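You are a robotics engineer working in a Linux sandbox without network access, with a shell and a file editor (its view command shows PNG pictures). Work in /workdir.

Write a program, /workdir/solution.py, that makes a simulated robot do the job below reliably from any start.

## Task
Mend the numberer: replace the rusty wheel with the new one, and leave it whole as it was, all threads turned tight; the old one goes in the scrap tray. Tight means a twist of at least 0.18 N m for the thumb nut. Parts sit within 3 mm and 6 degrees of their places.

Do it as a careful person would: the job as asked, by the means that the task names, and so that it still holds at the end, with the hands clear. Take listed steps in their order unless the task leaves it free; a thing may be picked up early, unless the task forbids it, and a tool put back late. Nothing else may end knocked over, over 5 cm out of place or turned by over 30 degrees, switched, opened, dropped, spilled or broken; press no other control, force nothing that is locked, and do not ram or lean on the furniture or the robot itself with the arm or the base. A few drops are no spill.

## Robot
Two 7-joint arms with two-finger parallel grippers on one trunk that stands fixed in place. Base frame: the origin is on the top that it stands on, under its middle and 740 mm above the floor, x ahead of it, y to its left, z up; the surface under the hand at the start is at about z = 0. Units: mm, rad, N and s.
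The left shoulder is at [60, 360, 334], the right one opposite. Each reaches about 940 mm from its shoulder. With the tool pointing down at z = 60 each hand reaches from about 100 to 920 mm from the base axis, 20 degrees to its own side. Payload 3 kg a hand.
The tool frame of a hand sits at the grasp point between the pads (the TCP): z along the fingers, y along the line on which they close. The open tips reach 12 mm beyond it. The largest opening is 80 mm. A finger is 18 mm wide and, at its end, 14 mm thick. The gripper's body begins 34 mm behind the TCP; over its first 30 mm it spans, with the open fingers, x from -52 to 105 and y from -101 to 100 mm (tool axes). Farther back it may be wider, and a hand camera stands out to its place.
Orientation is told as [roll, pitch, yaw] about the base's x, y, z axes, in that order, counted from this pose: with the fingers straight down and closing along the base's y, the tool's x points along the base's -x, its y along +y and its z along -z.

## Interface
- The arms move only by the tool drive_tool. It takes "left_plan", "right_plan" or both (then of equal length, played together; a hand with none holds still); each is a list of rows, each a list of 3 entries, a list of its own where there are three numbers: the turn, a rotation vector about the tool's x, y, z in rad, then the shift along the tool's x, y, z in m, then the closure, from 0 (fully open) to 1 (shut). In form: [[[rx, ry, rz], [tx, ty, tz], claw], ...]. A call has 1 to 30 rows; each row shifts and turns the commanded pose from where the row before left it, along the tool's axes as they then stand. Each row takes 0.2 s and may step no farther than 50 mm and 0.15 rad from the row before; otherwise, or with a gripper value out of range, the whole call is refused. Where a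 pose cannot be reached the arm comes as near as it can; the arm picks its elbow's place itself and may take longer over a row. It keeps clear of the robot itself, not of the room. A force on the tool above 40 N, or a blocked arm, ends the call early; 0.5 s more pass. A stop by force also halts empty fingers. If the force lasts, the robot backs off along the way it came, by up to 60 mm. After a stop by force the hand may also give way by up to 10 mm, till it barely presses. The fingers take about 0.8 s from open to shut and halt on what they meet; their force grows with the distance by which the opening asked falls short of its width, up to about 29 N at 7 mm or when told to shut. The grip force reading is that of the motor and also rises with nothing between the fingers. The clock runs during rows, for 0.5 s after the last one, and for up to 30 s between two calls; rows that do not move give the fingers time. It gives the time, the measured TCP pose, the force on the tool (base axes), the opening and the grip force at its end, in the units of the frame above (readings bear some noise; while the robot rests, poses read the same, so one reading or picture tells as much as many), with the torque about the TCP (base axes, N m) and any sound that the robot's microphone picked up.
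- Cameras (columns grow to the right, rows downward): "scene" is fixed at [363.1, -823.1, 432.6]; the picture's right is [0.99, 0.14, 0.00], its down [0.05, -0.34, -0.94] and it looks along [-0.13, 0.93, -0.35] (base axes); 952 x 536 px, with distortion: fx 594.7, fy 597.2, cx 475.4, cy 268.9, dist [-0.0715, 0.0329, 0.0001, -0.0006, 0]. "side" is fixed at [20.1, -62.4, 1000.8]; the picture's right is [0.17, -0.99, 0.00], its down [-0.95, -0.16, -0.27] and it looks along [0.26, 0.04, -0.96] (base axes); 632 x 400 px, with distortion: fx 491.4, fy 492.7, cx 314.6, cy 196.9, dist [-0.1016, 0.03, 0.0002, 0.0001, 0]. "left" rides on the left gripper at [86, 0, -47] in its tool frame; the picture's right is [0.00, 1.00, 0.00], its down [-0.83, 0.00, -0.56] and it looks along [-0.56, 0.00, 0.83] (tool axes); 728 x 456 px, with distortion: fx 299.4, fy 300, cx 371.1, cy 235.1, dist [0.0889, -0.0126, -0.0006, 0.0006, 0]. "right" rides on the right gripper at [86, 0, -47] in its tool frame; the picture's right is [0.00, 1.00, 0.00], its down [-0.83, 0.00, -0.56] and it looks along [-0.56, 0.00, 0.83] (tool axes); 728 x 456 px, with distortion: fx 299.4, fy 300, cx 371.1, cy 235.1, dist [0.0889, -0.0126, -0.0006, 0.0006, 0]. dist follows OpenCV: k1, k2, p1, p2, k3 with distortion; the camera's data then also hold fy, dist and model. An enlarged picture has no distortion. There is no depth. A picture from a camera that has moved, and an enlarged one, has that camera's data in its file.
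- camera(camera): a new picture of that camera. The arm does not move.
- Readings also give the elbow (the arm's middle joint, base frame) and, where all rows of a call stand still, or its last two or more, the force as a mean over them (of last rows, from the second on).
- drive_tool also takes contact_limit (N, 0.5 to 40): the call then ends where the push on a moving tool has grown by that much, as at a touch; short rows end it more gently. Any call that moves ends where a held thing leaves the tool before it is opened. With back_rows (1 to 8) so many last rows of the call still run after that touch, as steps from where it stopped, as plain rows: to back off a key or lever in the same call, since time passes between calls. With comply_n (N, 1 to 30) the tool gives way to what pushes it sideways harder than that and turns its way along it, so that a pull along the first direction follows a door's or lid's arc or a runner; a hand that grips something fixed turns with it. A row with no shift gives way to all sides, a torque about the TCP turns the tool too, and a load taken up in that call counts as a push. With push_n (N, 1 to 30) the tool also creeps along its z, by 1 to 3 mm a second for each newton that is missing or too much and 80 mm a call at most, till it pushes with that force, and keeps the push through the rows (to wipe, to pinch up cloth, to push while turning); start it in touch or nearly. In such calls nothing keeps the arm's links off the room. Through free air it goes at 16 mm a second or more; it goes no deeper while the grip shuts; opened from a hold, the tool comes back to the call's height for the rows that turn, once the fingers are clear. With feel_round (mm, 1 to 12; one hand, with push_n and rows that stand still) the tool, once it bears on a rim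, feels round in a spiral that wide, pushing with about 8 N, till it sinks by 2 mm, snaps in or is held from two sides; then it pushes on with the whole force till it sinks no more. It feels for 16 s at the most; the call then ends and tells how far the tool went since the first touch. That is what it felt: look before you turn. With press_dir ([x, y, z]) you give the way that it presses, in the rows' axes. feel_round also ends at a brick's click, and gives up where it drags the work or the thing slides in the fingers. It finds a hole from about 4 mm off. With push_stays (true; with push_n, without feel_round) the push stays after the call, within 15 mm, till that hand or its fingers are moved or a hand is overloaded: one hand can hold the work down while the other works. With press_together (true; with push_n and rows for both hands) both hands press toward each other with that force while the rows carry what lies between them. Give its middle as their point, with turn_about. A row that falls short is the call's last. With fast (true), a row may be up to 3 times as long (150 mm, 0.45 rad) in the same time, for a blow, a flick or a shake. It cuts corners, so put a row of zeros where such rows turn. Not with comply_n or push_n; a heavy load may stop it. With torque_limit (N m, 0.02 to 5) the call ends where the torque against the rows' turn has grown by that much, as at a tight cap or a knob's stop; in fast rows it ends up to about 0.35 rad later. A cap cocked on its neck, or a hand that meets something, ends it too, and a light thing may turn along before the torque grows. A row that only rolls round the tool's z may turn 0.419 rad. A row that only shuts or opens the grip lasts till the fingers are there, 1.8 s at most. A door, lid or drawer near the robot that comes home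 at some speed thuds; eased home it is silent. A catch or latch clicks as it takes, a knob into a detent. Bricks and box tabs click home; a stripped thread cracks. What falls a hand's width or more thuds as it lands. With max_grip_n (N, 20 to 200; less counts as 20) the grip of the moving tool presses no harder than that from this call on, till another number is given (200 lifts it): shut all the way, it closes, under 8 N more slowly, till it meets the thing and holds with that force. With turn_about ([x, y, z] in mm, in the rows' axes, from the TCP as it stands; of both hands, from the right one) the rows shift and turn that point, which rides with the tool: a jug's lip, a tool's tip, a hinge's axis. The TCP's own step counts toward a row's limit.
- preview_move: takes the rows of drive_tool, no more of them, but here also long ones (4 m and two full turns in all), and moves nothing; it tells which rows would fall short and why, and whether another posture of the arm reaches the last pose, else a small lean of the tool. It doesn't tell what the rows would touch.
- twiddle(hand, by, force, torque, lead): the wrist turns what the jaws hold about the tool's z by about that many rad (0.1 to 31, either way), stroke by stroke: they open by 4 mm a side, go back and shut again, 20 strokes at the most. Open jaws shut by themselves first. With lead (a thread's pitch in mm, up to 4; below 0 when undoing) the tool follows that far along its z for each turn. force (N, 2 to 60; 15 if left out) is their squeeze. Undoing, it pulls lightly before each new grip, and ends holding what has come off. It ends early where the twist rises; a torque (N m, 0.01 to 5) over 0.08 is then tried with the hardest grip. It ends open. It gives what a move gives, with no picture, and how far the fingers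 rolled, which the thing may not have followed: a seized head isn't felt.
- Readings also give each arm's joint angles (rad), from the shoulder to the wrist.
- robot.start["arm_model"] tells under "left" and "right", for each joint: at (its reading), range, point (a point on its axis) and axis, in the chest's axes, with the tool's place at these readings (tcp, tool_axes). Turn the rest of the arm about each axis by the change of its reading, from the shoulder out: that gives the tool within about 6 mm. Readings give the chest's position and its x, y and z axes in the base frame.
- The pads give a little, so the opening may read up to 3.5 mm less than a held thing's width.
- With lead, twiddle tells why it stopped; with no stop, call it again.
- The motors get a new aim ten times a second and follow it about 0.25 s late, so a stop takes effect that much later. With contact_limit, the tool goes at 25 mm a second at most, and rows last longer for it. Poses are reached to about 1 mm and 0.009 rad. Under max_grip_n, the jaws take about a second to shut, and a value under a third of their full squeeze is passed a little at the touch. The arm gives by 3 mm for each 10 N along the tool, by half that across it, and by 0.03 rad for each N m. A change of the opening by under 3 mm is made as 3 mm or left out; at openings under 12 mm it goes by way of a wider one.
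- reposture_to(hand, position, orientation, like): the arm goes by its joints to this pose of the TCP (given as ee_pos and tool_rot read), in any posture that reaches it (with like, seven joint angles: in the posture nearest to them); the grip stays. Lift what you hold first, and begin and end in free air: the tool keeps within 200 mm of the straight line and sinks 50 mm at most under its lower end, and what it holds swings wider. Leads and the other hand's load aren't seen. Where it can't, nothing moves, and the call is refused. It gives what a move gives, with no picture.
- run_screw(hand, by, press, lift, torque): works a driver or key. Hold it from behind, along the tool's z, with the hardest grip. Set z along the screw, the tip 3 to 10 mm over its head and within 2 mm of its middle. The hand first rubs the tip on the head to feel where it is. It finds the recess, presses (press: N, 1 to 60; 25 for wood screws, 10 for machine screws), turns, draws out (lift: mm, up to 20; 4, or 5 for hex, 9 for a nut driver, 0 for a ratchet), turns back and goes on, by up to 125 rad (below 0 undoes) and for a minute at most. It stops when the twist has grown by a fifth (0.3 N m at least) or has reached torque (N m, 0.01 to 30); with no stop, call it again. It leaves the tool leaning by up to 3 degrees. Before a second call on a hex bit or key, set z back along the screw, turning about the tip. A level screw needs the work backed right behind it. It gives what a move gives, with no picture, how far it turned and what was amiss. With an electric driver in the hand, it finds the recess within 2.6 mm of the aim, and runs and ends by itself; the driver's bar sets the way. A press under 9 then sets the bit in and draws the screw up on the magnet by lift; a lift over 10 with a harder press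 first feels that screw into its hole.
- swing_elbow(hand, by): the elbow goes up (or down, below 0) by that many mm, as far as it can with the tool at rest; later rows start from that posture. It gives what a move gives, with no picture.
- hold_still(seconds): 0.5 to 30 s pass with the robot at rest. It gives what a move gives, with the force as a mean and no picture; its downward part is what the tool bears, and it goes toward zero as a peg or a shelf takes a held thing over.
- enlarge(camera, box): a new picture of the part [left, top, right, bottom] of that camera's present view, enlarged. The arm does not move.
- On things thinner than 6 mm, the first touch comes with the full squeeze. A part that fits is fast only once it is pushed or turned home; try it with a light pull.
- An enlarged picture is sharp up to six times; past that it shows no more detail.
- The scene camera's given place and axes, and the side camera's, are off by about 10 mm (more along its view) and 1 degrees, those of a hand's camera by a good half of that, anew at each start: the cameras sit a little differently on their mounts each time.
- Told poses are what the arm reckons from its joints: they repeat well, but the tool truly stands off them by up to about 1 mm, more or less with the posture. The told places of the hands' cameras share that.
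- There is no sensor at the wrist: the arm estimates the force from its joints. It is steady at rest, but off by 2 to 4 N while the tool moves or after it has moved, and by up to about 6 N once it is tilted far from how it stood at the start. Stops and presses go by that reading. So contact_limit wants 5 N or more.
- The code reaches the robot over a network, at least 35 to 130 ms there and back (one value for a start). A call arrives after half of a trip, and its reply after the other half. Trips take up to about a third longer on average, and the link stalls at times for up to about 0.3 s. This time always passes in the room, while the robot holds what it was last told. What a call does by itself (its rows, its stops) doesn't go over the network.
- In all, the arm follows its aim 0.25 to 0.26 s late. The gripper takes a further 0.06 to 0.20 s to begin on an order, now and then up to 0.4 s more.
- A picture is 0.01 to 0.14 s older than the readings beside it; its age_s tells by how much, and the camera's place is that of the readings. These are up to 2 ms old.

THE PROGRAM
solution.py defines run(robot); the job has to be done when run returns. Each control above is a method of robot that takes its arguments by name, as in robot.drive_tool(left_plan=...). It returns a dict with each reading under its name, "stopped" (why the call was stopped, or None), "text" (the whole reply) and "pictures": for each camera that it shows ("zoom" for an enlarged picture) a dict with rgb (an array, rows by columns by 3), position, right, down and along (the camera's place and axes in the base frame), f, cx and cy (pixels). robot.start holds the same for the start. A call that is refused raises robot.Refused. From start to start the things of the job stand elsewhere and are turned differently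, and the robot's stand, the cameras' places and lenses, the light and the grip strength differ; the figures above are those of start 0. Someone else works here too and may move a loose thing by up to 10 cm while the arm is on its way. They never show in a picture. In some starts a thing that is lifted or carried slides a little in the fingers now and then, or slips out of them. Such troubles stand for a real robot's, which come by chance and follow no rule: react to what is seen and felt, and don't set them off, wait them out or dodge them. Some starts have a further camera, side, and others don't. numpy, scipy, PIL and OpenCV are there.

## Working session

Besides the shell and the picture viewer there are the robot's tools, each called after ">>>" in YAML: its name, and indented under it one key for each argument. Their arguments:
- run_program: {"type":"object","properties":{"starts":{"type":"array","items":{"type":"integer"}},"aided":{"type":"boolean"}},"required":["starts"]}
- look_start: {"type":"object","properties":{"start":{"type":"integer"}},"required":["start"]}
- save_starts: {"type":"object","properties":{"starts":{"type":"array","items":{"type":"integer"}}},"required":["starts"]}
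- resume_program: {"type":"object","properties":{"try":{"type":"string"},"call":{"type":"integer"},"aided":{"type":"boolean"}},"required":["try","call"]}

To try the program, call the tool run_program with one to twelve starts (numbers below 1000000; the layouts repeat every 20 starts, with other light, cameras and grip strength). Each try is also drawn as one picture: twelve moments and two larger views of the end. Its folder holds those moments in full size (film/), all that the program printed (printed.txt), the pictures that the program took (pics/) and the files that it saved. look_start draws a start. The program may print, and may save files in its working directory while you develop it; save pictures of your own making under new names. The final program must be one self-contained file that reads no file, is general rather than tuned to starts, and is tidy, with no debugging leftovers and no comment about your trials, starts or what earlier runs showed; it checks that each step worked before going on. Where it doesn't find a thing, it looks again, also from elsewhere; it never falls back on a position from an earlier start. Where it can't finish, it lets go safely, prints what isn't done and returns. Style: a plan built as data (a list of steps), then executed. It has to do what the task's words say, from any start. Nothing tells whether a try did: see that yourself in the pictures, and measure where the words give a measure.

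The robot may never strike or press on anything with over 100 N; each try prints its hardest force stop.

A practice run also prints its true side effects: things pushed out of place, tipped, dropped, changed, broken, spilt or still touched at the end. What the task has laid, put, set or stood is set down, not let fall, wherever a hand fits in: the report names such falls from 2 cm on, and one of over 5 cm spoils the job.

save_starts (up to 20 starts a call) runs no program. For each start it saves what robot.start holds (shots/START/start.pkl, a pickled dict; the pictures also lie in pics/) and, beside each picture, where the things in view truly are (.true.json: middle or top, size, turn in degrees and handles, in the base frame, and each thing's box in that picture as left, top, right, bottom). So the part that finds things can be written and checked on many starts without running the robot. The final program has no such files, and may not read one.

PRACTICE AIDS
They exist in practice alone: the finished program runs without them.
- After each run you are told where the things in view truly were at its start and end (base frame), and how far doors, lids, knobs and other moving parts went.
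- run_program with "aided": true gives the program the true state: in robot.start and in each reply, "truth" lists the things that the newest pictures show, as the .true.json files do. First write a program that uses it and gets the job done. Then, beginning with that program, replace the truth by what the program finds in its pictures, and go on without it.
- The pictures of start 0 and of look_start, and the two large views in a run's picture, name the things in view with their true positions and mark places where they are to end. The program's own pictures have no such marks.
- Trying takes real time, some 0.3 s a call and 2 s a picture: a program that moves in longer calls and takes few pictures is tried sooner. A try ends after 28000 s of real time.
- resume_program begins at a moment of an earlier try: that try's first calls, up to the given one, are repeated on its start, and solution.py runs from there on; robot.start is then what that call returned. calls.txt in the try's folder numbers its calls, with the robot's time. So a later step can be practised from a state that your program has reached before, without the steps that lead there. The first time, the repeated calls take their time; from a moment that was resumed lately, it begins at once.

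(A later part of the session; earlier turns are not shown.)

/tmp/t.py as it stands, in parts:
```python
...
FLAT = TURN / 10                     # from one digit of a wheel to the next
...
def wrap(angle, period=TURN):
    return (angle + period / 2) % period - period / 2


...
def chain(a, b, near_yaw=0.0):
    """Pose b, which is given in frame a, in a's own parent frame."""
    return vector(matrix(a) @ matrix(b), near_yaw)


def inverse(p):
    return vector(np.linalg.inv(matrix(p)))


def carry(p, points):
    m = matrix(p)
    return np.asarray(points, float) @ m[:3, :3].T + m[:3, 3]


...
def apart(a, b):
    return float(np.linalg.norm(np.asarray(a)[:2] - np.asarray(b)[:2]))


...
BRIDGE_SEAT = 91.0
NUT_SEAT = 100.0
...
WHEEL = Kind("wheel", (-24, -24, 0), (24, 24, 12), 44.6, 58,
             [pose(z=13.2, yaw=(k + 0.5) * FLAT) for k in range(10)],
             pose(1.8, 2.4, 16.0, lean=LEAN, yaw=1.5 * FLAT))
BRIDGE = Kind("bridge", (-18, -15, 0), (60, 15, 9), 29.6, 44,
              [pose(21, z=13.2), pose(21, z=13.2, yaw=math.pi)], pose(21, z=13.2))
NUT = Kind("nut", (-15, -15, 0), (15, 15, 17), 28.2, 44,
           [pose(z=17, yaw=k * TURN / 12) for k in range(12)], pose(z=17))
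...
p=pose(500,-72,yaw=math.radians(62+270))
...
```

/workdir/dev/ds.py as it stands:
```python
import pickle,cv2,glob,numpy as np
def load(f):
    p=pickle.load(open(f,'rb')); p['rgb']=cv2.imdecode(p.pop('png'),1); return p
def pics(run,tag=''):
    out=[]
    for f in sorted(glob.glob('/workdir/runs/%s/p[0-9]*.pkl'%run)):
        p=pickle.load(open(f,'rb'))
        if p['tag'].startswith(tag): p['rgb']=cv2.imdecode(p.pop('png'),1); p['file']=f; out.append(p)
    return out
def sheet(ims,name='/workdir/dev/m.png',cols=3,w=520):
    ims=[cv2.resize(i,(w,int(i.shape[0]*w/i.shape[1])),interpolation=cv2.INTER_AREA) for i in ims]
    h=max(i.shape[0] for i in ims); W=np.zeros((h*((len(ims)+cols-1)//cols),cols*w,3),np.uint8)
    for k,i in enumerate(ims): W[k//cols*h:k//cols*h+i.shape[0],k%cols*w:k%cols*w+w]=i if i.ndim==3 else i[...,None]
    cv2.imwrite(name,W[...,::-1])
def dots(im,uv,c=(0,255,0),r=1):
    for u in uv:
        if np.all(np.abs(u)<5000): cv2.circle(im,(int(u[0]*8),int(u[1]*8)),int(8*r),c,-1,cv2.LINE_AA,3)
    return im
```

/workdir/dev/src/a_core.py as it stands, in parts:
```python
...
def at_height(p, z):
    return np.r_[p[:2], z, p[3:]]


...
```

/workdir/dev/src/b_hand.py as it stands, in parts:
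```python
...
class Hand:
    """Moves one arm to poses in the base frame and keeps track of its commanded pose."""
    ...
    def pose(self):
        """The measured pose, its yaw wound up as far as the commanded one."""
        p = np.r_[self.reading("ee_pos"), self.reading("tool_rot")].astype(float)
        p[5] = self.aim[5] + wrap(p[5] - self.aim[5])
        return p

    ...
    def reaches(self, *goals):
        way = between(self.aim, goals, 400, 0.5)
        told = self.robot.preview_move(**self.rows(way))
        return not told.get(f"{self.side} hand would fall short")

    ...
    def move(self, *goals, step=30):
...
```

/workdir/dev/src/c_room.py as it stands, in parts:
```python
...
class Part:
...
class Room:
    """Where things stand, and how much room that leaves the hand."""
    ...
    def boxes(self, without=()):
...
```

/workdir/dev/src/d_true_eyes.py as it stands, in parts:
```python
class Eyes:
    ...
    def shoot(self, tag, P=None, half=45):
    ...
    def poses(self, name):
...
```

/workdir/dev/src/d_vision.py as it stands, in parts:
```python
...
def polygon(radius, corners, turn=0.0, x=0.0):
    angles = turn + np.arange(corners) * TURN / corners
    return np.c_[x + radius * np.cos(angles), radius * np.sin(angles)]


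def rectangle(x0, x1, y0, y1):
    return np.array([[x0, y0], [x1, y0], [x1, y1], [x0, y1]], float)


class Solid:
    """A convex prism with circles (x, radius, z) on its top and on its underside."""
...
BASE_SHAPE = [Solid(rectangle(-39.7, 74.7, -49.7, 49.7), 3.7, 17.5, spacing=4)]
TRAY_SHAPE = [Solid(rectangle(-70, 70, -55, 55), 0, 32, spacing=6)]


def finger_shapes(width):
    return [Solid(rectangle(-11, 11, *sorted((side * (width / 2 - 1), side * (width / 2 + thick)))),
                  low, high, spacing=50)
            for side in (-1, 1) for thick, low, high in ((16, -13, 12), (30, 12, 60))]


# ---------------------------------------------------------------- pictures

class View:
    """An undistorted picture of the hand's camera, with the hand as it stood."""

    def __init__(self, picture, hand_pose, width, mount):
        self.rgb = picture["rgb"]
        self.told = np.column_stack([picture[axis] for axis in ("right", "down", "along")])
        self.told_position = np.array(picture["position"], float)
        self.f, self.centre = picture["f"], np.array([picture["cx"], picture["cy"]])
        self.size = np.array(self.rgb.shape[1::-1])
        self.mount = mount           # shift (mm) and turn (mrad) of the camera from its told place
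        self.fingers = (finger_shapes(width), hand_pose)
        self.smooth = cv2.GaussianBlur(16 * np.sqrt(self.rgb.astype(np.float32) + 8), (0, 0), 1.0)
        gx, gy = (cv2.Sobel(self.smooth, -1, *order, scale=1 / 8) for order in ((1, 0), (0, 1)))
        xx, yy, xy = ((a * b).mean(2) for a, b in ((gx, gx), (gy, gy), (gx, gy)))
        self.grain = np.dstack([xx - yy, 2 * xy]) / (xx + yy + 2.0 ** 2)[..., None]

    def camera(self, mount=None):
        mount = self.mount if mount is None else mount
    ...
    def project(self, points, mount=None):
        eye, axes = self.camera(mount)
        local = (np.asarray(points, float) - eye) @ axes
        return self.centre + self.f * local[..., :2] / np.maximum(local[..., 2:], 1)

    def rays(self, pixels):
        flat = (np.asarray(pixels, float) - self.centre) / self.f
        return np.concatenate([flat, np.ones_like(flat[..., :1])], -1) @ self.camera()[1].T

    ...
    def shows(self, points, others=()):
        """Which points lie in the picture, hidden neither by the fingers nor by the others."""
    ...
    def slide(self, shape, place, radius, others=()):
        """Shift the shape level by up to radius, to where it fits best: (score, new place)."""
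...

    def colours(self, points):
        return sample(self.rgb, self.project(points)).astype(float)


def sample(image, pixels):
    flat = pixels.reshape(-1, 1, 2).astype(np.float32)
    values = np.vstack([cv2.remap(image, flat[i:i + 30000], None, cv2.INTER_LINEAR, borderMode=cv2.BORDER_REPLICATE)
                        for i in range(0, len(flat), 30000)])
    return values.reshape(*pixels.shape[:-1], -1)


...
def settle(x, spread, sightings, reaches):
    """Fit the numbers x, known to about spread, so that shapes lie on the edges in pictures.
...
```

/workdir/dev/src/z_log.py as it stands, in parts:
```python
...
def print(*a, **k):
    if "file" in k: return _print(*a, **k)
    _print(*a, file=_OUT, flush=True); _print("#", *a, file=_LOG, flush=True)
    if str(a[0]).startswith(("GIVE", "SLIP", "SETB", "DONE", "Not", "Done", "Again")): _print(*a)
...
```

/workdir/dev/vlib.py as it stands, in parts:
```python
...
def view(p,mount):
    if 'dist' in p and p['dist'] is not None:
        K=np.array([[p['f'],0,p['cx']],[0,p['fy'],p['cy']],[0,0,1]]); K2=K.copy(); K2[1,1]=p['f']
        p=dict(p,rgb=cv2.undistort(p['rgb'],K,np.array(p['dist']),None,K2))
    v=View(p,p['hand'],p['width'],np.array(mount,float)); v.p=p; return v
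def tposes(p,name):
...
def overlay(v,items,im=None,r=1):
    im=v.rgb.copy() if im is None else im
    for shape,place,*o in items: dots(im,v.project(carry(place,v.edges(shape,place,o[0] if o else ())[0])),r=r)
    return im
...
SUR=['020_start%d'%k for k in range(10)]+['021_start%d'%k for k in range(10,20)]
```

View /workdir/dev/m.png

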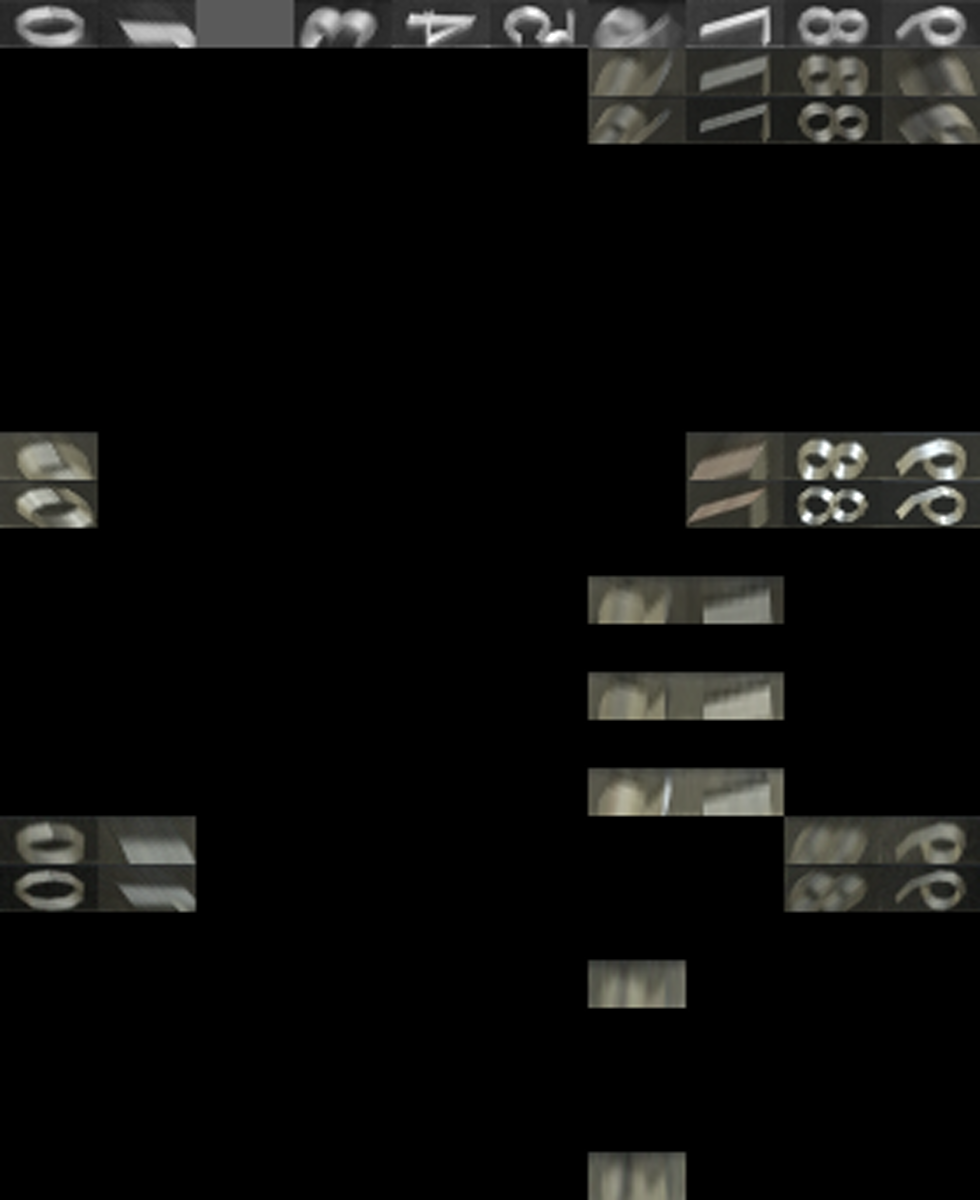

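```bash
cd /workdir/dev/src; cat > x_glyph.py <<'E'
def run(robot):
    h, o = Hand(robot, "left"), Hand(robot, "right"); room = Room(); eyes = Eyes(h, room)
    o.move(at_height(o.aim, 480), pose(360, -450, 550)); h.move(at_height(h.aim, 420), pose(350, 0, 420, lean=.6)); eyes.shoot("survey")
    w = [p for p in eyes.poses("wheel") if p[2] < 10][0]
    h.move(pose(w[0], w[1], 300))
    for yaw in (0, -.63, -1.26, -1.9, -2.5, -3.1):
        g = pose(w[0], w[1], 50, 0, -.3, yaw)
        if h.reaches(at_height(g, 150), g):
            h.move(at_height(g, 150), g); eyes.shoot("glyph", w + pose(z=5), 28); h.move(at_height(g, 150))
E
cat a_core.py b_hand.py c_room.py d_true_eyes.py x_glyph.py z_log.py > /workdir/solution.py
```

```text
(no output)
```

>>> run_program:
  starts: [15,17]
  aided: true

```text
start 15: the program ran to its end; ended at 33 s after 28 calls; force stops 0; side effects: none; picture: runs/022_start15/film.png
truly, at the start (base frame, mm): wheel middle [385.0, -25.0, 36.0], turned -90.0 degrees; wheel middle [385.0, -25.0, 48.0], turned -90.0 degrees; wheel middle [288.0, -171.0, 6.0], turned -156.0 degrees; wheel middle [385.0, -25.0, 72.0], turned -90.0 degrees; wheel middle [385.0, -25.0, 84.0], turned -90.0 degrees; brass bridge middle [406.0, -25.0, 96.0], turned -90.0 degrees; thumb nut middle [385.0, -25.0, 108.0], turned -90.0 degrees; rusty wheel middle [385.0, -25.0, 60.0], turned -90.0 degrees; scrap tray top [323.0, 166.0, 4.0], turned -105.0 degrees; numberer leaflet middle [658.0, -46.0, 133.0], turned -96.0 degrees
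truly, at the end (base frame, mm): wheel middle [385.0, -25.0, 36.0], turned -90.0 degrees; wheel middle [385.0, -25.0, 48.0], turned -90.0 degrees; wheel middle [273.0, -97.0, 6.0], turned -156.0 degrees; wheel middle [385.0, -25.0, 72.0], turned -90.0 degrees; wheel middle [385.0, -25.0, 84.0], turned -90.0 degrees; brass bridge middle [406.0, -25.0, 96.0], turned -90.0 degrees; thumb nut middle [385.0, -25.0, 108.0], turned -90.0 degrees; rusty wheel middle [385.0, -25.0, 60.0], turned -90.0 degrees; scrap tray top [323.0, 166.0, 4.0], turned -105.0 degrees; scrap tray middle [323.0, 166.0, 16.0], turned -105.0 degrees; numberer leaflet middle [658.0, -46.0, 133.0], turned -96.0 degrees

start 17: the program ran to its end; ended at 33 s after 28 calls; force stops 0; side effects: none; picture: runs/022_start17/film.png
truly, at the start (base frame, mm): wheel middle [385.0, -25.0, 36.0], turned -90.0 degrees; wheel middle [385.0, -25.0, 48.0], turned -90.0 degrees; wheel middle [258.0, -230.0, 6.0], turned 126.0 degrees; wheel middle [385.0, -25.0, 72.0], turned -90.0 degrees; wheel middle [385.0, -25.0, 84.0], turned -90.0 degrees; brass bridge middle [406.0, -25.0, 96.0], turned -90.0 degrees; thumb nut middle [385.0, -25.0, 108.0], turned -90.0 degrees; rusty wheel middle [385.0, -25.0, 60.0], turned -90.0 degrees; scrap tray top [308.0, 239.0, 4.0], turned -121.0 degrees; numberer leaflet middle [638.0, -47.0, 133.0], turned -98.0 degrees; scrap tray middle [308.0, 239.0, 16.0], turned -121.0 degrees
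truly, at the end (base frame, mm): wheel middle [385.0, -25.0, 36.0], turned -90.0 degrees; wheel middle [385.0, -25.0, 48.0], turned -90.0 degrees; wheel middle [258.0, -230.0, 6.0], turned 126.0 degrees; wheel middle [385.0, -25.0, 72.0], turned -90.0 degrees; wheel middle [385.0, -25.0, 84.0], turned -90.0 degrees; brass bridge middle [406.0, -25.0, 96.0], turned -90.0 degrees; thumb nut middle [385.0, -25.0, 108.0], turned -90.0 degrees; rusty wheel middle [385.0, -25.0, 60.0], turned -90.0 degrees; scrap tray top [308.0, 239.0, 4.0], turned -121.0 degrees; numberer leaflet middle [638.0, -47.0, 133.0], turned -98.0 degrees
```

```bash
cd /workdir/dev; cat > t5.py <<'E'
from vlib import *
def flat_points(k,r=23.8,nu=140,nv=80):
    u,v=np.meshgrid(np.linspace(-7,7,nu),np.linspace(8.4,.4,nv))
    return carry(pose(yaw=k*FLAT),np.stack([0*u+r,u,v],-1))
best=[[] for _ in range(10)]; raw=[]
for run in ('022_start15','022_start17'):
    for p in pics(run,'glyph'):
        c=[q for q in tposes(p,'wheel') if q[2]<10][0]; c[2]=0; v=view(p,np.zeros(6)); c=v.slide(WHEEL_SHAPE,c,18)[1]
        x=settle(np.zeros(6),[4,4,6,.02,.02,.03],lambda x:[(v,v.mount,WHEEL_SHAPE,c+x,())],[14,10,6,4,3,3]); c=c+x
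        raw.append(overlay(v,[(WHEEL_SHAPE,c)],r=2))
        for k in range(10):
            P=carry(c,flat_points(k)); d=v.eye-P.mean((0,1)); cos=d@carry(pose(yaw=c[5]+k*FLAT),[1,0,0])/np.linalg.norm(d)
            best[k].append((cos,v.colours(P)))
rows=[]
for j in (0,1):
    rows.append(np.hstack([np.rot90(np.clip((g:=sorted(b,key=lambda t:-t[0])[j][1])*200/np.percentile(g,98),0,255)) for b in best]).astype(np.uint8))
print([round(max(c for c,_ in b),2) for b in best])
im=cv2.resize(np.vstack(rows),None,fx=2,fy=2,interpolation=cv2.INTER_CUBIC)
im[::20,::2]=(0,90,0); im[::2,::20]=(0,90,0); im[:,::160]=(255,0,0); im[::280]=(255,0,0)
r=np.hstack([cv2.resize(i,(533,332)) for i in raw[:3]]); cv2.imwrite('m.png',np.vstack([im[:,:1599],r])[...,::-1])
E
python t5.py
```

```text
[np.float64(0.71), np.float64(0.71), np.float64(0.71), np.float64(0.72), np.float64(0.72), np.float64(0.67), np.float64(0.86), np.float64(0.67), np.float64(0.49), np.float64(0.72)]
```

View /workdir/dev/m.png

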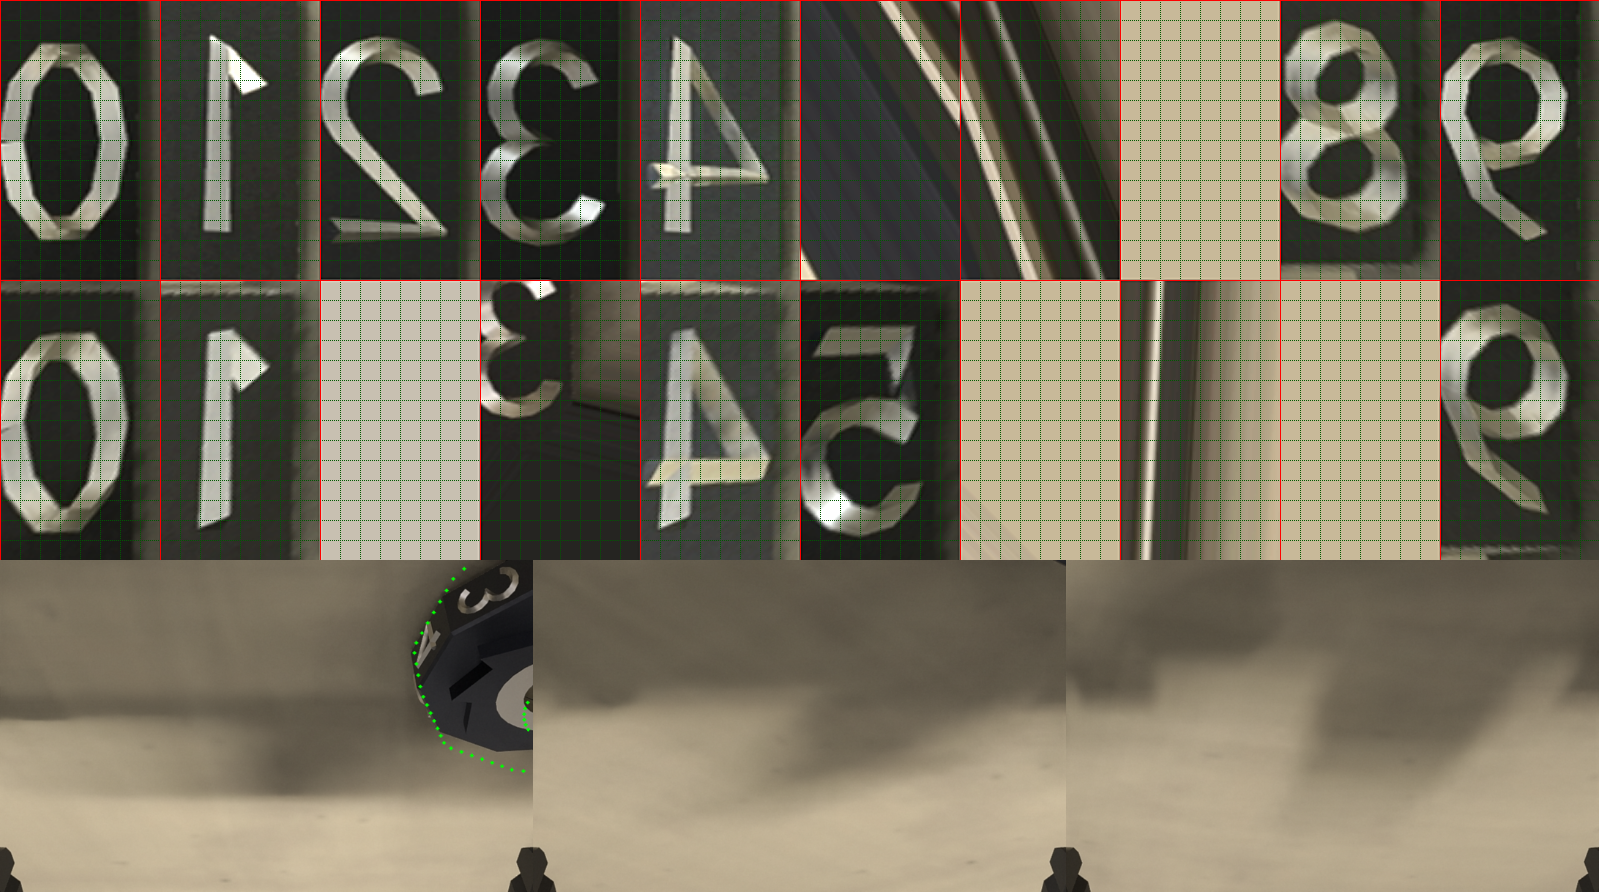

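```bash
cd /workdir/dev; cat > t6.py <<'E'
from vlib import *
SLOPE=math.pi/3
def crossings(a, b):
    sift = cv2.SIFT_create(contrastThreshold=0.02)
    (keys_a, marks_a), (keys_b, marks_b) = (sift.detectAndCompute(cv2.cvtColor(v.rgb, cv2.COLOR_RGB2GRAY), None) for v in (a, b))
    pairs = cv2.BFMatcher(crossCheck=True).match(marks_a, marks_b)
    u, v = a.rays([keys_a[m.queryIdx].pt for m in pairs]), b.rays([keys_b[m.trainIdx].pt for m in pairs])
    normal = np.cross(u, v); size = np.linalg.norm(normal, axis=1) + 1e-9
    depth = (np.cross(b.eye - a.eye, v) * normal).sum(1) / size ** 2
    good = (np.abs(normal @ (b.eye - a.eye)) / size < 4) & (depth > 150) & (depth < 700)
    return (a.eye + u * depth[:, None])[good]
for run in SUR:
    P=pics(run,'survey'); V=[view(p,np.zeros(6)) for p in P]; t=time.time()
    X=crossings(*V); X=X[(X[:,2]>15)&(X[:,2]<290)]
    best=(0,)
    for yaw in np.arange(-1.2,1.2,.015):
        d=X@[math.cos(yaw),math.sin(yaw),-1/math.tan(SLOPE)]; near=np.abs(d[:,None]-d)<4; k=near.sum(1).argmax()
        if near[k].sum()>best[0]: best=(near[k].sum(),yaw,np.median(d[near[k]]),near[k])
    n,yaw,d,inl=best; lat=X[inl]@[-math.sin(yaw),math.cos(yaw),0]
    T=[t_ for t_ in P[0]['truth'] if 'leaflet' in t_['name']][0]; L=chain(pose(*T['centre'][:2],yaw=math.radians(T['yaw'])+math.pi/2),pose(-97))
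    lo,hi=np.sort(lat)[[1,-2]]
    loc=lambda s: carry(inverse(L),carry(pose(yaw=yaw),[d,s,0]))[:2]
    A=np.c_[X[inl][:,1:],np.ones(n)]; c=np.linalg.lstsq(A,X[inl][:,0],rcond=None)[0]
    print(run,len(X),n,'yaw err %.3f'%(yaw-L[5]),loc(lo),loc(hi),'slope %.1f'%math.degrees(math.atan(1/(c[1]*math.cos(yaw)))),'zmax %.0f'%X[inl][:,2].max(),'%.1fs'%(time.time()-t))
E
python t6.py
```

```text
020_start0 170 140 yaw err 0.002 [   3.36 -209.05] [  2.37 195.83] slope 60.1 zmax 232 0.2s
020_start1 119 97 yaw err 0.002 [  -9.97 -146.16] [-10.63 123.64] slope 59.6 zmax 198 0.2s
020_start2 124 100 yaw err 0.005 [  -8.13 -152.2 ] [ -9.86 165.48] slope 60.4 zmax 244 0.1s
020_start3 118 97 yaw err 0.010 [  -3.8  -101.36] [ -6.78 202.31] slope 59.2 zmax 172 0.1s
020_start4 138 109 yaw err -0.007 [  -0.87 -163.01] [  1.45 165.21] slope 59.7 zmax 216 0.2s
020_start5 82 61 yaw err -0.008 [ -13.25 -138.33] [-10.64 203.29] slope 59.9 zmax 169 0.1s
020_start6 161 135 yaw err 0.003 [   1.22 -181.38] [  0.07 197.97] slope 60.1 zmax 227 0.2s
020_start7 170 131 yaw err -0.003 [   1.22 -209.26] [  2.25 170.98] slope 60.1 zmax 230 0.2s
020_start8 163 124 yaw err -0.005 [   1.53 -198.83] [  3.43 188.51] slope 60.6 zmax 221 0.2s
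020_start9 95 74 yaw err -0.017 [ -4.95 -97.22] [ -0.77 146.47] slope 60.4 zmax 196 0.1s
021_start10 128 100 yaw err 0.012 [   1.52 -186.59] [ -2.6  157.12] slope 59.6 zmax 200 0.1s
021_start11 149 134 yaw err -0.008 [   3.31 -192.44] [  6.21 186.55] slope 59.9 zmax 221 0.2s
021_start12 122 106 yaw err 0.013 [   2.55 -189.81] [ -2.51 196.18] slope 60.2 zmax 262 0.2s
021_start13 72 60 yaw err 0.040 [   8.74 -144.91] [ -5.15 201.2 ] slope 60.3 zmax 204 0.1s
021_start14 52 46 yaw err -0.020 [   3.91 -134.15] [  9.41 134.6 ] slope 60.4 zmax 173 0.1s
021_start15 96 75 yaw err -0.000 [  7.49 -99.07] [  7.57 195.22] slope 60.1 zmax 159 0.1s
021_start16 81 62 yaw err -0.000 [  -3.48 -171.93] [ -3.48 124.26] slope 59.7 zmax 177 0.1s
021_start17 85 77 yaw err -0.010 [ -10.17 -131.87] [ -7.2  154.09] slope 60.3 zmax 191 0.1s
021_start18 87 72 yaw err -0.028 [ -14.08 -135.28] [ -4.77 199.05] slope 60.3 zmax 168 0.1s
021_start19 280 239 yaw err 0.002 [  -1.54 -198.41] [ -2.44 213.33] slope 60.0 zmax 264 0.2s
```

```bash
cd /workdir/dev/src; python - <<'E'
s=open('d_vision.py').read()
s=s.replace('''TRAY_SHAPE = [''','''TOWER_SHAPE = [Solid(rectangle(-17.9, 59.8, -14.9, 14.9), BRIDGE_SEAT, NUT_SEAT),
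               Solid(polygon(14.95, 24), NUT_SEAT + 6.3, NUT_SEAT + 15.8)]
TRAY_SHAPE = [''')
s=s.replace('''def finger_shapes(width):''','''def block(low, high, margin=0.0):
    """A box that serves only to hide what lies behind it."""
    (x0, y0, z0), (x1, y1, z1) = np.subtract(low, margin), np.add(high, margin)
    return Solid(rectangle(x0, x1, y0, y1), z0, z1, spacing=1000)


def finger_shapes(width):''')
a=s.index("    return [Solid(rectangle(-11, 11"); b=s.index("# ---------------------------------------------------------------- pictures")
s=s[:a]+'''    return [block((-11, y, low), (11, y + thick, high))
            for thick, low, high in ((17, -13, 12), (34, 12, 60))
            for y in (width / 2 - 1, 1 - width / 2 - thick)]


'''+s[b:]
s=s.replace('''        self.grain = np.dstack([xx - yy, 2 * xy]) / (xx + yy + 2.0 ** 2)[..., None]
''','''        self.grain = np.dstack([xx - yy, 2 * xy]) / (xx + yy + 2.0 ** 2)[..., None]
        self.busy = (xx + yy) / (xx + yy + 4.0 ** 2)
''')
s=s.replace('''    def colours(self, points):''','''    def match(self, shape, guesses, radius, spread, others=()):
        """The shape's best pose near any of the guesses, and the share of its edges seen there."""
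        _, place = max((self.slide(shape, guess, radius, others) for guess in guesses), key=lambda fit: fit[0])
        place = settle(place, spread, lambda x: [(self, self.mount, shape, x, others)], (8, 5, 3, 3))
        agreement = self.agreement(shape, place, others)
        return place, agreement.sum() / max(len(agreement), 25)

    def peaks(self, weights, size, others):
        """Places on the table, best first, where the picture's weights are high over size (mm)."""
        open_table = self.shows(TABLE.reshape(-1, 3), others).reshape(TABLE.shape[:2])
        level = sample(weights.astype(np.float32), self.project(TABLE))[..., 0] * open_table
        level = cv2.GaussianBlur(level, (0, 0), size / 3 / TABLE_CELL)
        top = (level == cv2.dilate(level, np.ones((size // TABLE_CELL,) * 2))) & (level > 0.1)
        return [pose(*TABLE[top][i, :2]) for i in np.argsort(-level[top])]

    def colours(self, points):''')
s=s.replace('''class View:''','''TABLE_CELL = 3
TABLE = np.stack(np.meshgrid(np.arange(90.0, 700, TABLE_CELL), np.arange(-480.0, 480, TABLE_CELL), 6.0), -1)[:, :, 0]


class View:''')
open('d_vision.py','w').write(s)
E
cd ..; cat > t7.py <<'E'
from vlib import *
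exec(open('t6.py').read().split('for run in SUR')[0].split('\n',1)[1])
FL=(8,8,.3,1e-4,1e-4,.1)
ims=[]
for run in SUR:
    P=pics(run,'survey'); V=[view(p,np.zeros(6)) for p in P]; t=time.time()
    T=[t_ for t_ in P[0]['truth'] if 'leaflet' in t_['name']][0]; L=chain(pose(*T['centre'][:2],yaw=math.radians(T['yaw'])+math.pi/2),pose(-97,lean=-SLOPE))
    N0=pose(*tposes(P[0],'thumb nut')[0][:2]); tt=[t_ for p in P for t_ in p['truth'] if 'tray' in t_['name']][0]; T0=pose(*(tt.get('top') or tt['centre'])[:2],yaw=math.radians(tt['yaw']))
    W0=[q for p in P for q in tposes(p,'wheel') if q[2]<10][0]
    for v in V:
        hid=[([block((0,-260,-400),(310,260,0),10)],L)]
        rgb=v.rgb.astype(np.float32); lum=rgb.max(2)
        red=(rgb[...,0]>1.7*rgb[...,1]+8); dark=lum<.62*np.median(lum)
        c=v.peaks(red,100,hid); tr,s1=v.match(TRAY_SHAPE,[c[0]+pose(yaw=a) for a in np.arange(0,math.pi,.13)],25,FL,hid)
        cn=v.peaks(dark&~red,100,hid); sh=BASE_SHAPE+TOWER_SHAPE
        N,s2=v.match(sh,[chain(cn[0]+pose(yaw=a),pose(-17)) for a in np.arange(-math.pi,math.pi,.13)],30,FL,hid)
        room=Room(); room.numberer=N; room.tray=tr; room.parts=[Part('',k,pose(z=z)) for k,z in [(WHEEL,30+12*i) for i in range(5)]+[(BRIDGE,91),(NUT,100)]]
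        hid+=[([block(lo,hi,5)],pl) for pl,lo,hi in room.boxes()]
        cw=v.peaks(v.busy,30,hid); e=tr-T0; e[5]=wrap(e[5],math.pi)
        print(run[-7:],len(c),'tray %.2f'%s1,e[[0,1,5]],len(cn),'N %.2f'%s2,(N-N0)[[0,1,5]],len(cw),[round(apart(q,W0)) for q in cw][:6],'%.1f'%(time.time()-t))
        if run[-2:] in('t3','12','19'): im=overlay(v,[(TRAY_SHAPE,tr),(sh,N)],r=.7); ims.append(dots(im,v.project(np.array(cw)[:,:3]),(255,0,255),4))
sheet(ims,cols=2,w=728)
E
python t7.py
```

```text
_start0 1 tray 0.47 [6.38 2.24 0.  ] 5 N 0.75 [3.74 0.74 0.  ] 14 [6, 462, 427, 439, 598, 404] 1.0
_start0 1 tray 0.53 [ 2.4  -6.82  0.  ] 3 N 0.12 [-146.27 -401.74    2.17] 17 [3, 111, 140, 116, 65, 178] 1.8
_start1 1 tray 0.69 [-4.88 -1.11 -0.04] 2 N 0.80 [-6.55 -1.07 -0.01] 12 [10, 240, 352, 456, 486, 328] 0.8
_start1 1 tray 0.65 [-3.76  1.06  0.05] 2 N 0.86 [-5.74  0.02 -0.01] 10 [8, 629, 243, 477, 406, 319] 1.5
_start2 1 tray 0.86 [-0.27  7.43 -0.01] 3 N 0.71 [-4.65  4.39 -0.02] 11 [8, 202, 570, 607, 367, 346] 0.9
_start2 1 tray 0.85 [ 0.57  9.76 -0.01] 1 N 0.89 [-3.27  4.61 -0.01] 15 [6, 482, 609, 573, 203, 352] 1.8
_start3 1 tray 0.58 [-17.33   6.62   0.02] 2 N 0.77 [-9.33  6.97  0.01] 16 [10, 436, 142, 383, 56, 95] 0.8
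_start3 1 tray 0.50 [-13.27  -0.5   -0.05] 1 N 0.68 [22.13  5.16 -3.14] 12 [10, 167, 58, 470, 100, 407] 1.6
_start4 1 tray 0.72 [ 2.01 -4.19 -0.01] 3 N 0.82 [ 5.27 -4.54  0.01] 8 [9, 256, 421, 457, 322, 254] 0.9
_start4 1 tray 0.57 [ 2.46 -2.73 -0.01] 2 N 0.87 [ 3.22 -1.95  0.01] 7 [6, 250, 454, 328, 244, 255] 1.7
_start5 1 tray 0.80 [2.12 0.38 0.  ] 2 N 0.78 [-0.39 -7.46 -0.03] 10 [10, 249, 502, 248, 339, 357] 0.8
_start5 1 tray 0.88 [2.42 4.15 0.01] 1 N 0.82 [ 0.3  -2.54 -0.  ] 8 [5, 520, 246, 419, 344, 366] 1.7
_start6 1 tray 0.74 [ 6.37 -0.15 -0.  ] 3 N 0.80 [ 3.95 -1.93 -0.01] 7 [7, 171, 619, 539, 236, 366] 0.9
_start6 1 tray 0.72 [ 4.94 -0.23  0.05] 2 N 0.70 [46.33 -2.35 -3.14] 10 [4, 171, 587, 544, 241, 95] 1.7
_start7 1 tray 0.59 [ 8.46 -3.81 -0.  ] 3 N 0.80 [ 6.2  -4.88  0.  ] 8 [13, 655, 167, 576, 627, 225] 0.8
_start7 1 tray 0.55 [ 6.69 -6.35  0.08] 2 N 0.85 [ 5.38 -4.37  0.01] 8 [11, 167, 563, 608, 227, 486] 1.7
_start8 1 tray 0.80 [13.04 -7.52  0.02] 2 N 0.80 [ 10.95 -10.36  -0.01] 10 [20, 271, 600, 223, 523, 113] 0.9
_start8 1 tray 0.67 [14.16 -5.67  0.03] 4 N 0.66 [53.65 -8.55 -3.14] 11 [16, 236, 271, 594, 536, 511] 1.8
_start9 1 tray 0.42 [ 2.16 -3.98  0.01] 4 N 0.76 [ 0.36 -3.77 -0.01] 13 [10, 582, 532, 295, 637, 672] 0.9
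_start9 1 tray 0.58 [ 0.89 -9.42 -0.05] 4 N 0.77 [ 0.73 -5.23  0.  ] 11 [9, 205, 345, 677, 295, 335] 1.8
start10 1 tray 0.79 [ 1.23 -4.41  0.04] 3 N 0.81 [ 2.8  -5.35 -0.  ] 12 [6, 195, 651, 520, 488, 267] 0.8
start10 1 tray 0.69 [-0.03 -3.02  0.06] 2 N 0.88 [ 2.19 -4.41  0.01] 10 [6, 431, 193, 517, 270, 479] 1.6
start11 1 tray 0.44 [ 6.64 -6.1  -0.  ] 3 N 0.79 [ 0.74 -7.07 -0.01] 11 [8, 152, 642, 617, 679, 428] 0.9
start11 1 tray 0.51 [  7.19 -12.99  -0.  ] 3 N 0.77 [ 1.87 -8.52 -0.01] 8 [8, 662, 466, 611, 155, 197] 1.7
start12 1 tray 0.87 [ 3.93  6.01 -0.  ] 3 N 0.85 [1.9  3.12 0.  ] 12 [4, 875, 112, 175, 609, 579] 0.9
start12 1 tray 0.90 [2.85 4.07 0.01] 1 N 0.59 [58.12  3.31 -3.15] 9 [4, 219, 879, 177, 112, 588] 1.7
start13 1 tray 0.67 [-0.44  7.95 -0.02] 2 N 0.70 [0.57 6.86 0.01] 12 [9, 318, 357, 640, 724, 411] 0.8
start13 1 tray 0.78 [-5.05  8.65  0.01] 2 N 0.77 [-0.47  5.11  0.01] 13 [7, 664, 324, 323, 420, 360] 1.6
start14 1 tray 0.49 [ 8.76 -2.66 -0.  ] 3 N 0.79 [ 5.37 -3.43 -0.  ] 8 [5, 191, 597, 263, 517, 330] 0.9
start14 1 tray 0.71 [ 8.41 -9.52  0.02] 2 N 0.79 [ 6.51 -4.37 -0.01] 8 [8, 564, 195, 516, 270, 388] 1.8
start15 1 tray 0.56 [ 4.03 -1.    0.01] 3 N 0.67 [-2.57  1.52  0.02] 13 [6, 555, 512, 552, 399, 309] 0.9
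start15 1 tray 0.64 [ 4.19 -7.18  0.01] 2 N 0.66 [34.3  -3.81 -3.16] 15 [0, 399, 433, 325, 548, 261] 1.8
start16 1 tray 0.46 [-0.65 -8.47  0.  ] 2 N 0.79 [-0.93 -8.62  0.01] 8 [12, 265, 628, 479, 388, 435] 0.9
start16 1 tray 0.65 [-0.23 -9.52  0.02] 2 N 0.79 [-2.38 -7.84  0.01] 10 [12, 628, 474, 264, 385, 369] 1.8
start17 1 tray 0.82 [-1.74  2.12  0.01] 2 N 0.81 [-1.15 -1.41 -0.  ] 10 [7, 823, 169, 615, 581, 447] 0.7
start17 1 tray 0.79 [ 0.63  3.2  -0.01] 2 N 0.78 [-0.71  1.16 -0.  ] 10 [5, 624, 171, 708, 487, 413] 1.5
start18 1 tray 0.83 [ 0.22  3.05 -0.02] 2 N 0.79 [-2.54 -3.89 -0.03] 12 [10, 630, 302, 188, 429, 153] 0.8
start18 1 tray 0.87 [ 2.46  5.94 -0.03] 2 N 0.81 [-0.08 -1.63 -0.02] 11 [7, 637, 300, 348, 190, 354] 1.5
start19 1 tray 0.68 [0.05 1.04 0.01] 3 N 0.62 [42.46 -2.43 -3.12] 8 [5, 693, 268, 314, 480, 386] 0.8
start19 1 tray 0.69 [-2.32  5.39  0.01] 2 N 0.37 [-131.14 -491.61    1.63] 14 [112, 3, 138, 105, 49, 693] 1.4
```

View /workdir/dev/m.png

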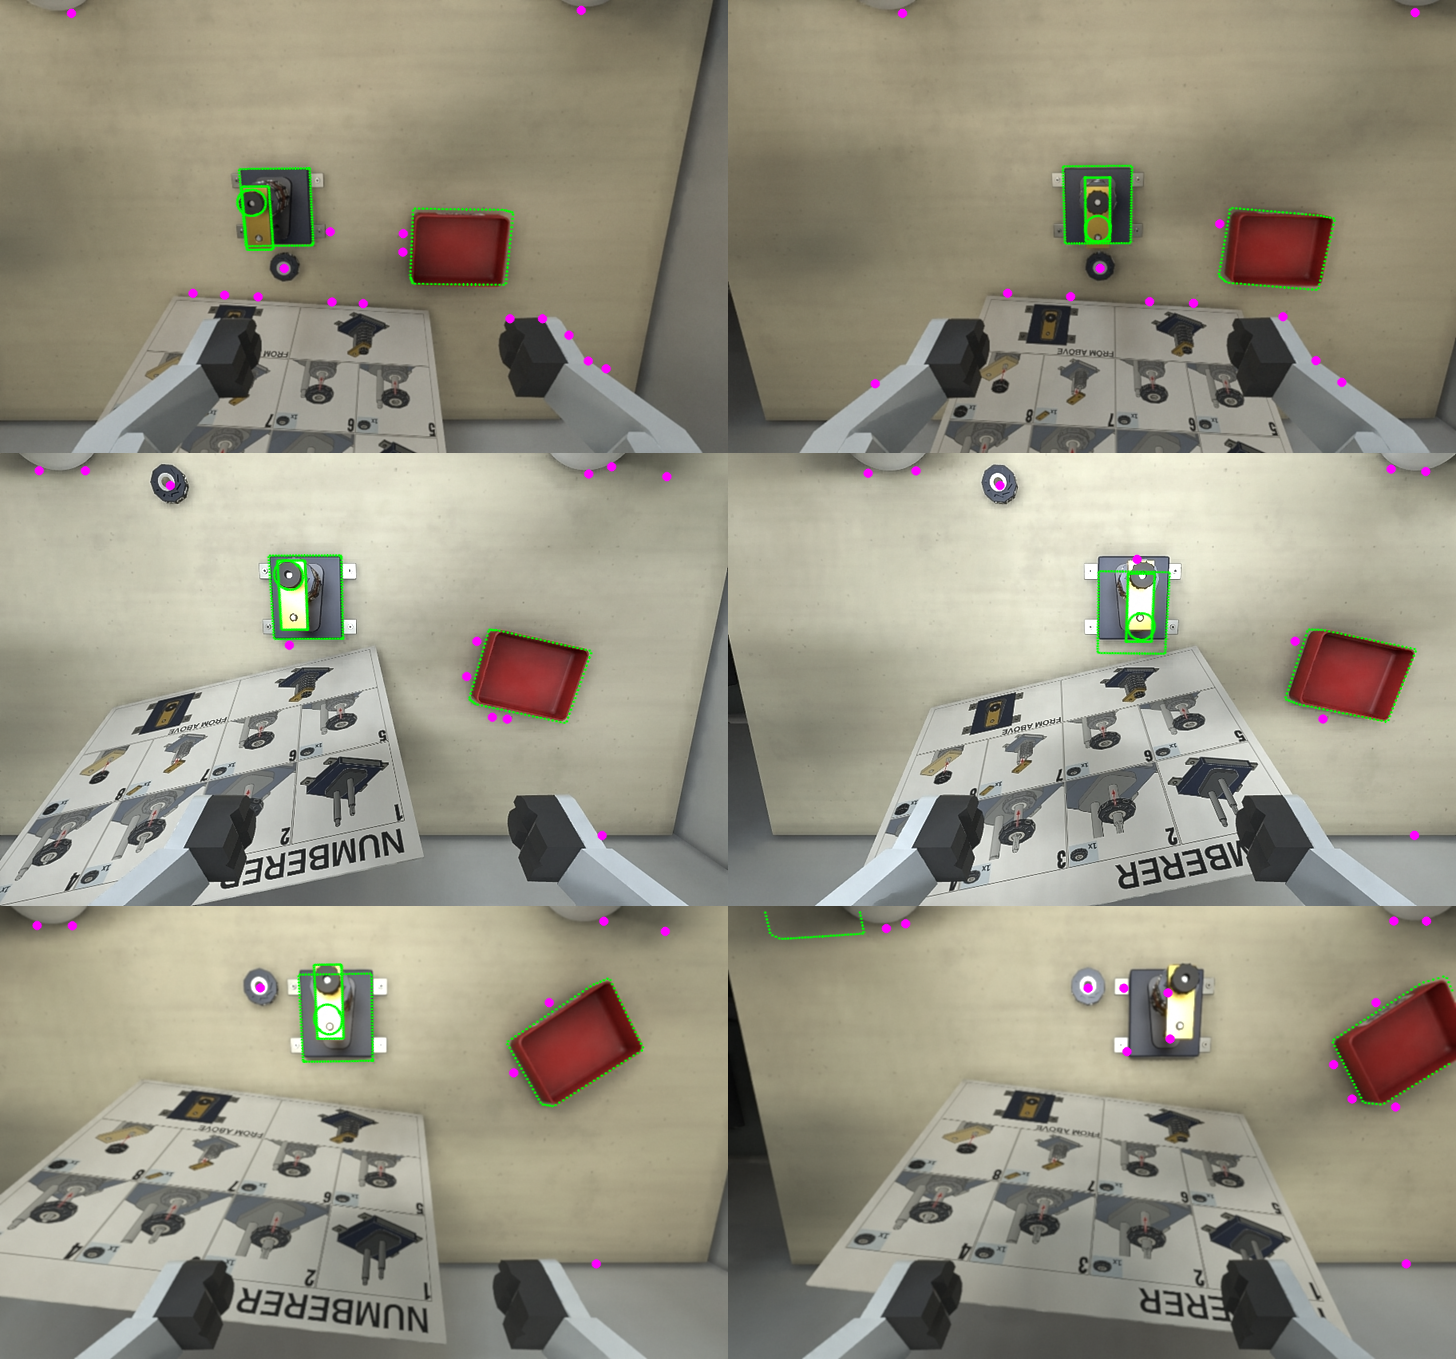

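```bash
cd /workdir/dev; cat > t8.py <<'E'
from vlib import *
M=pickle.load(open('mounts2.pkl','rb')); ims=[]
for run in ('016_start2','019_start12','019_start9'):
    for p in pics(run):
        if p['tag'] in('tray','put:wheel 2','seated:wheel 4'):
            v=view(p,M[run]); tt=[t_ for q in pics(run,'survey') for t_ in q['truth'] if 'tray' in t_['name']][0]; T0=pose(*(tt.get('top') or tt['centre'])[:2],yaw=math.radians(tt['yaw']))
            ims.append(overlay(v,[(TRAY_SHAPE,T0)],r=1))
sheet(ims,cols=3,w=560)
E
python t8.py
```

```text
(no output)
```

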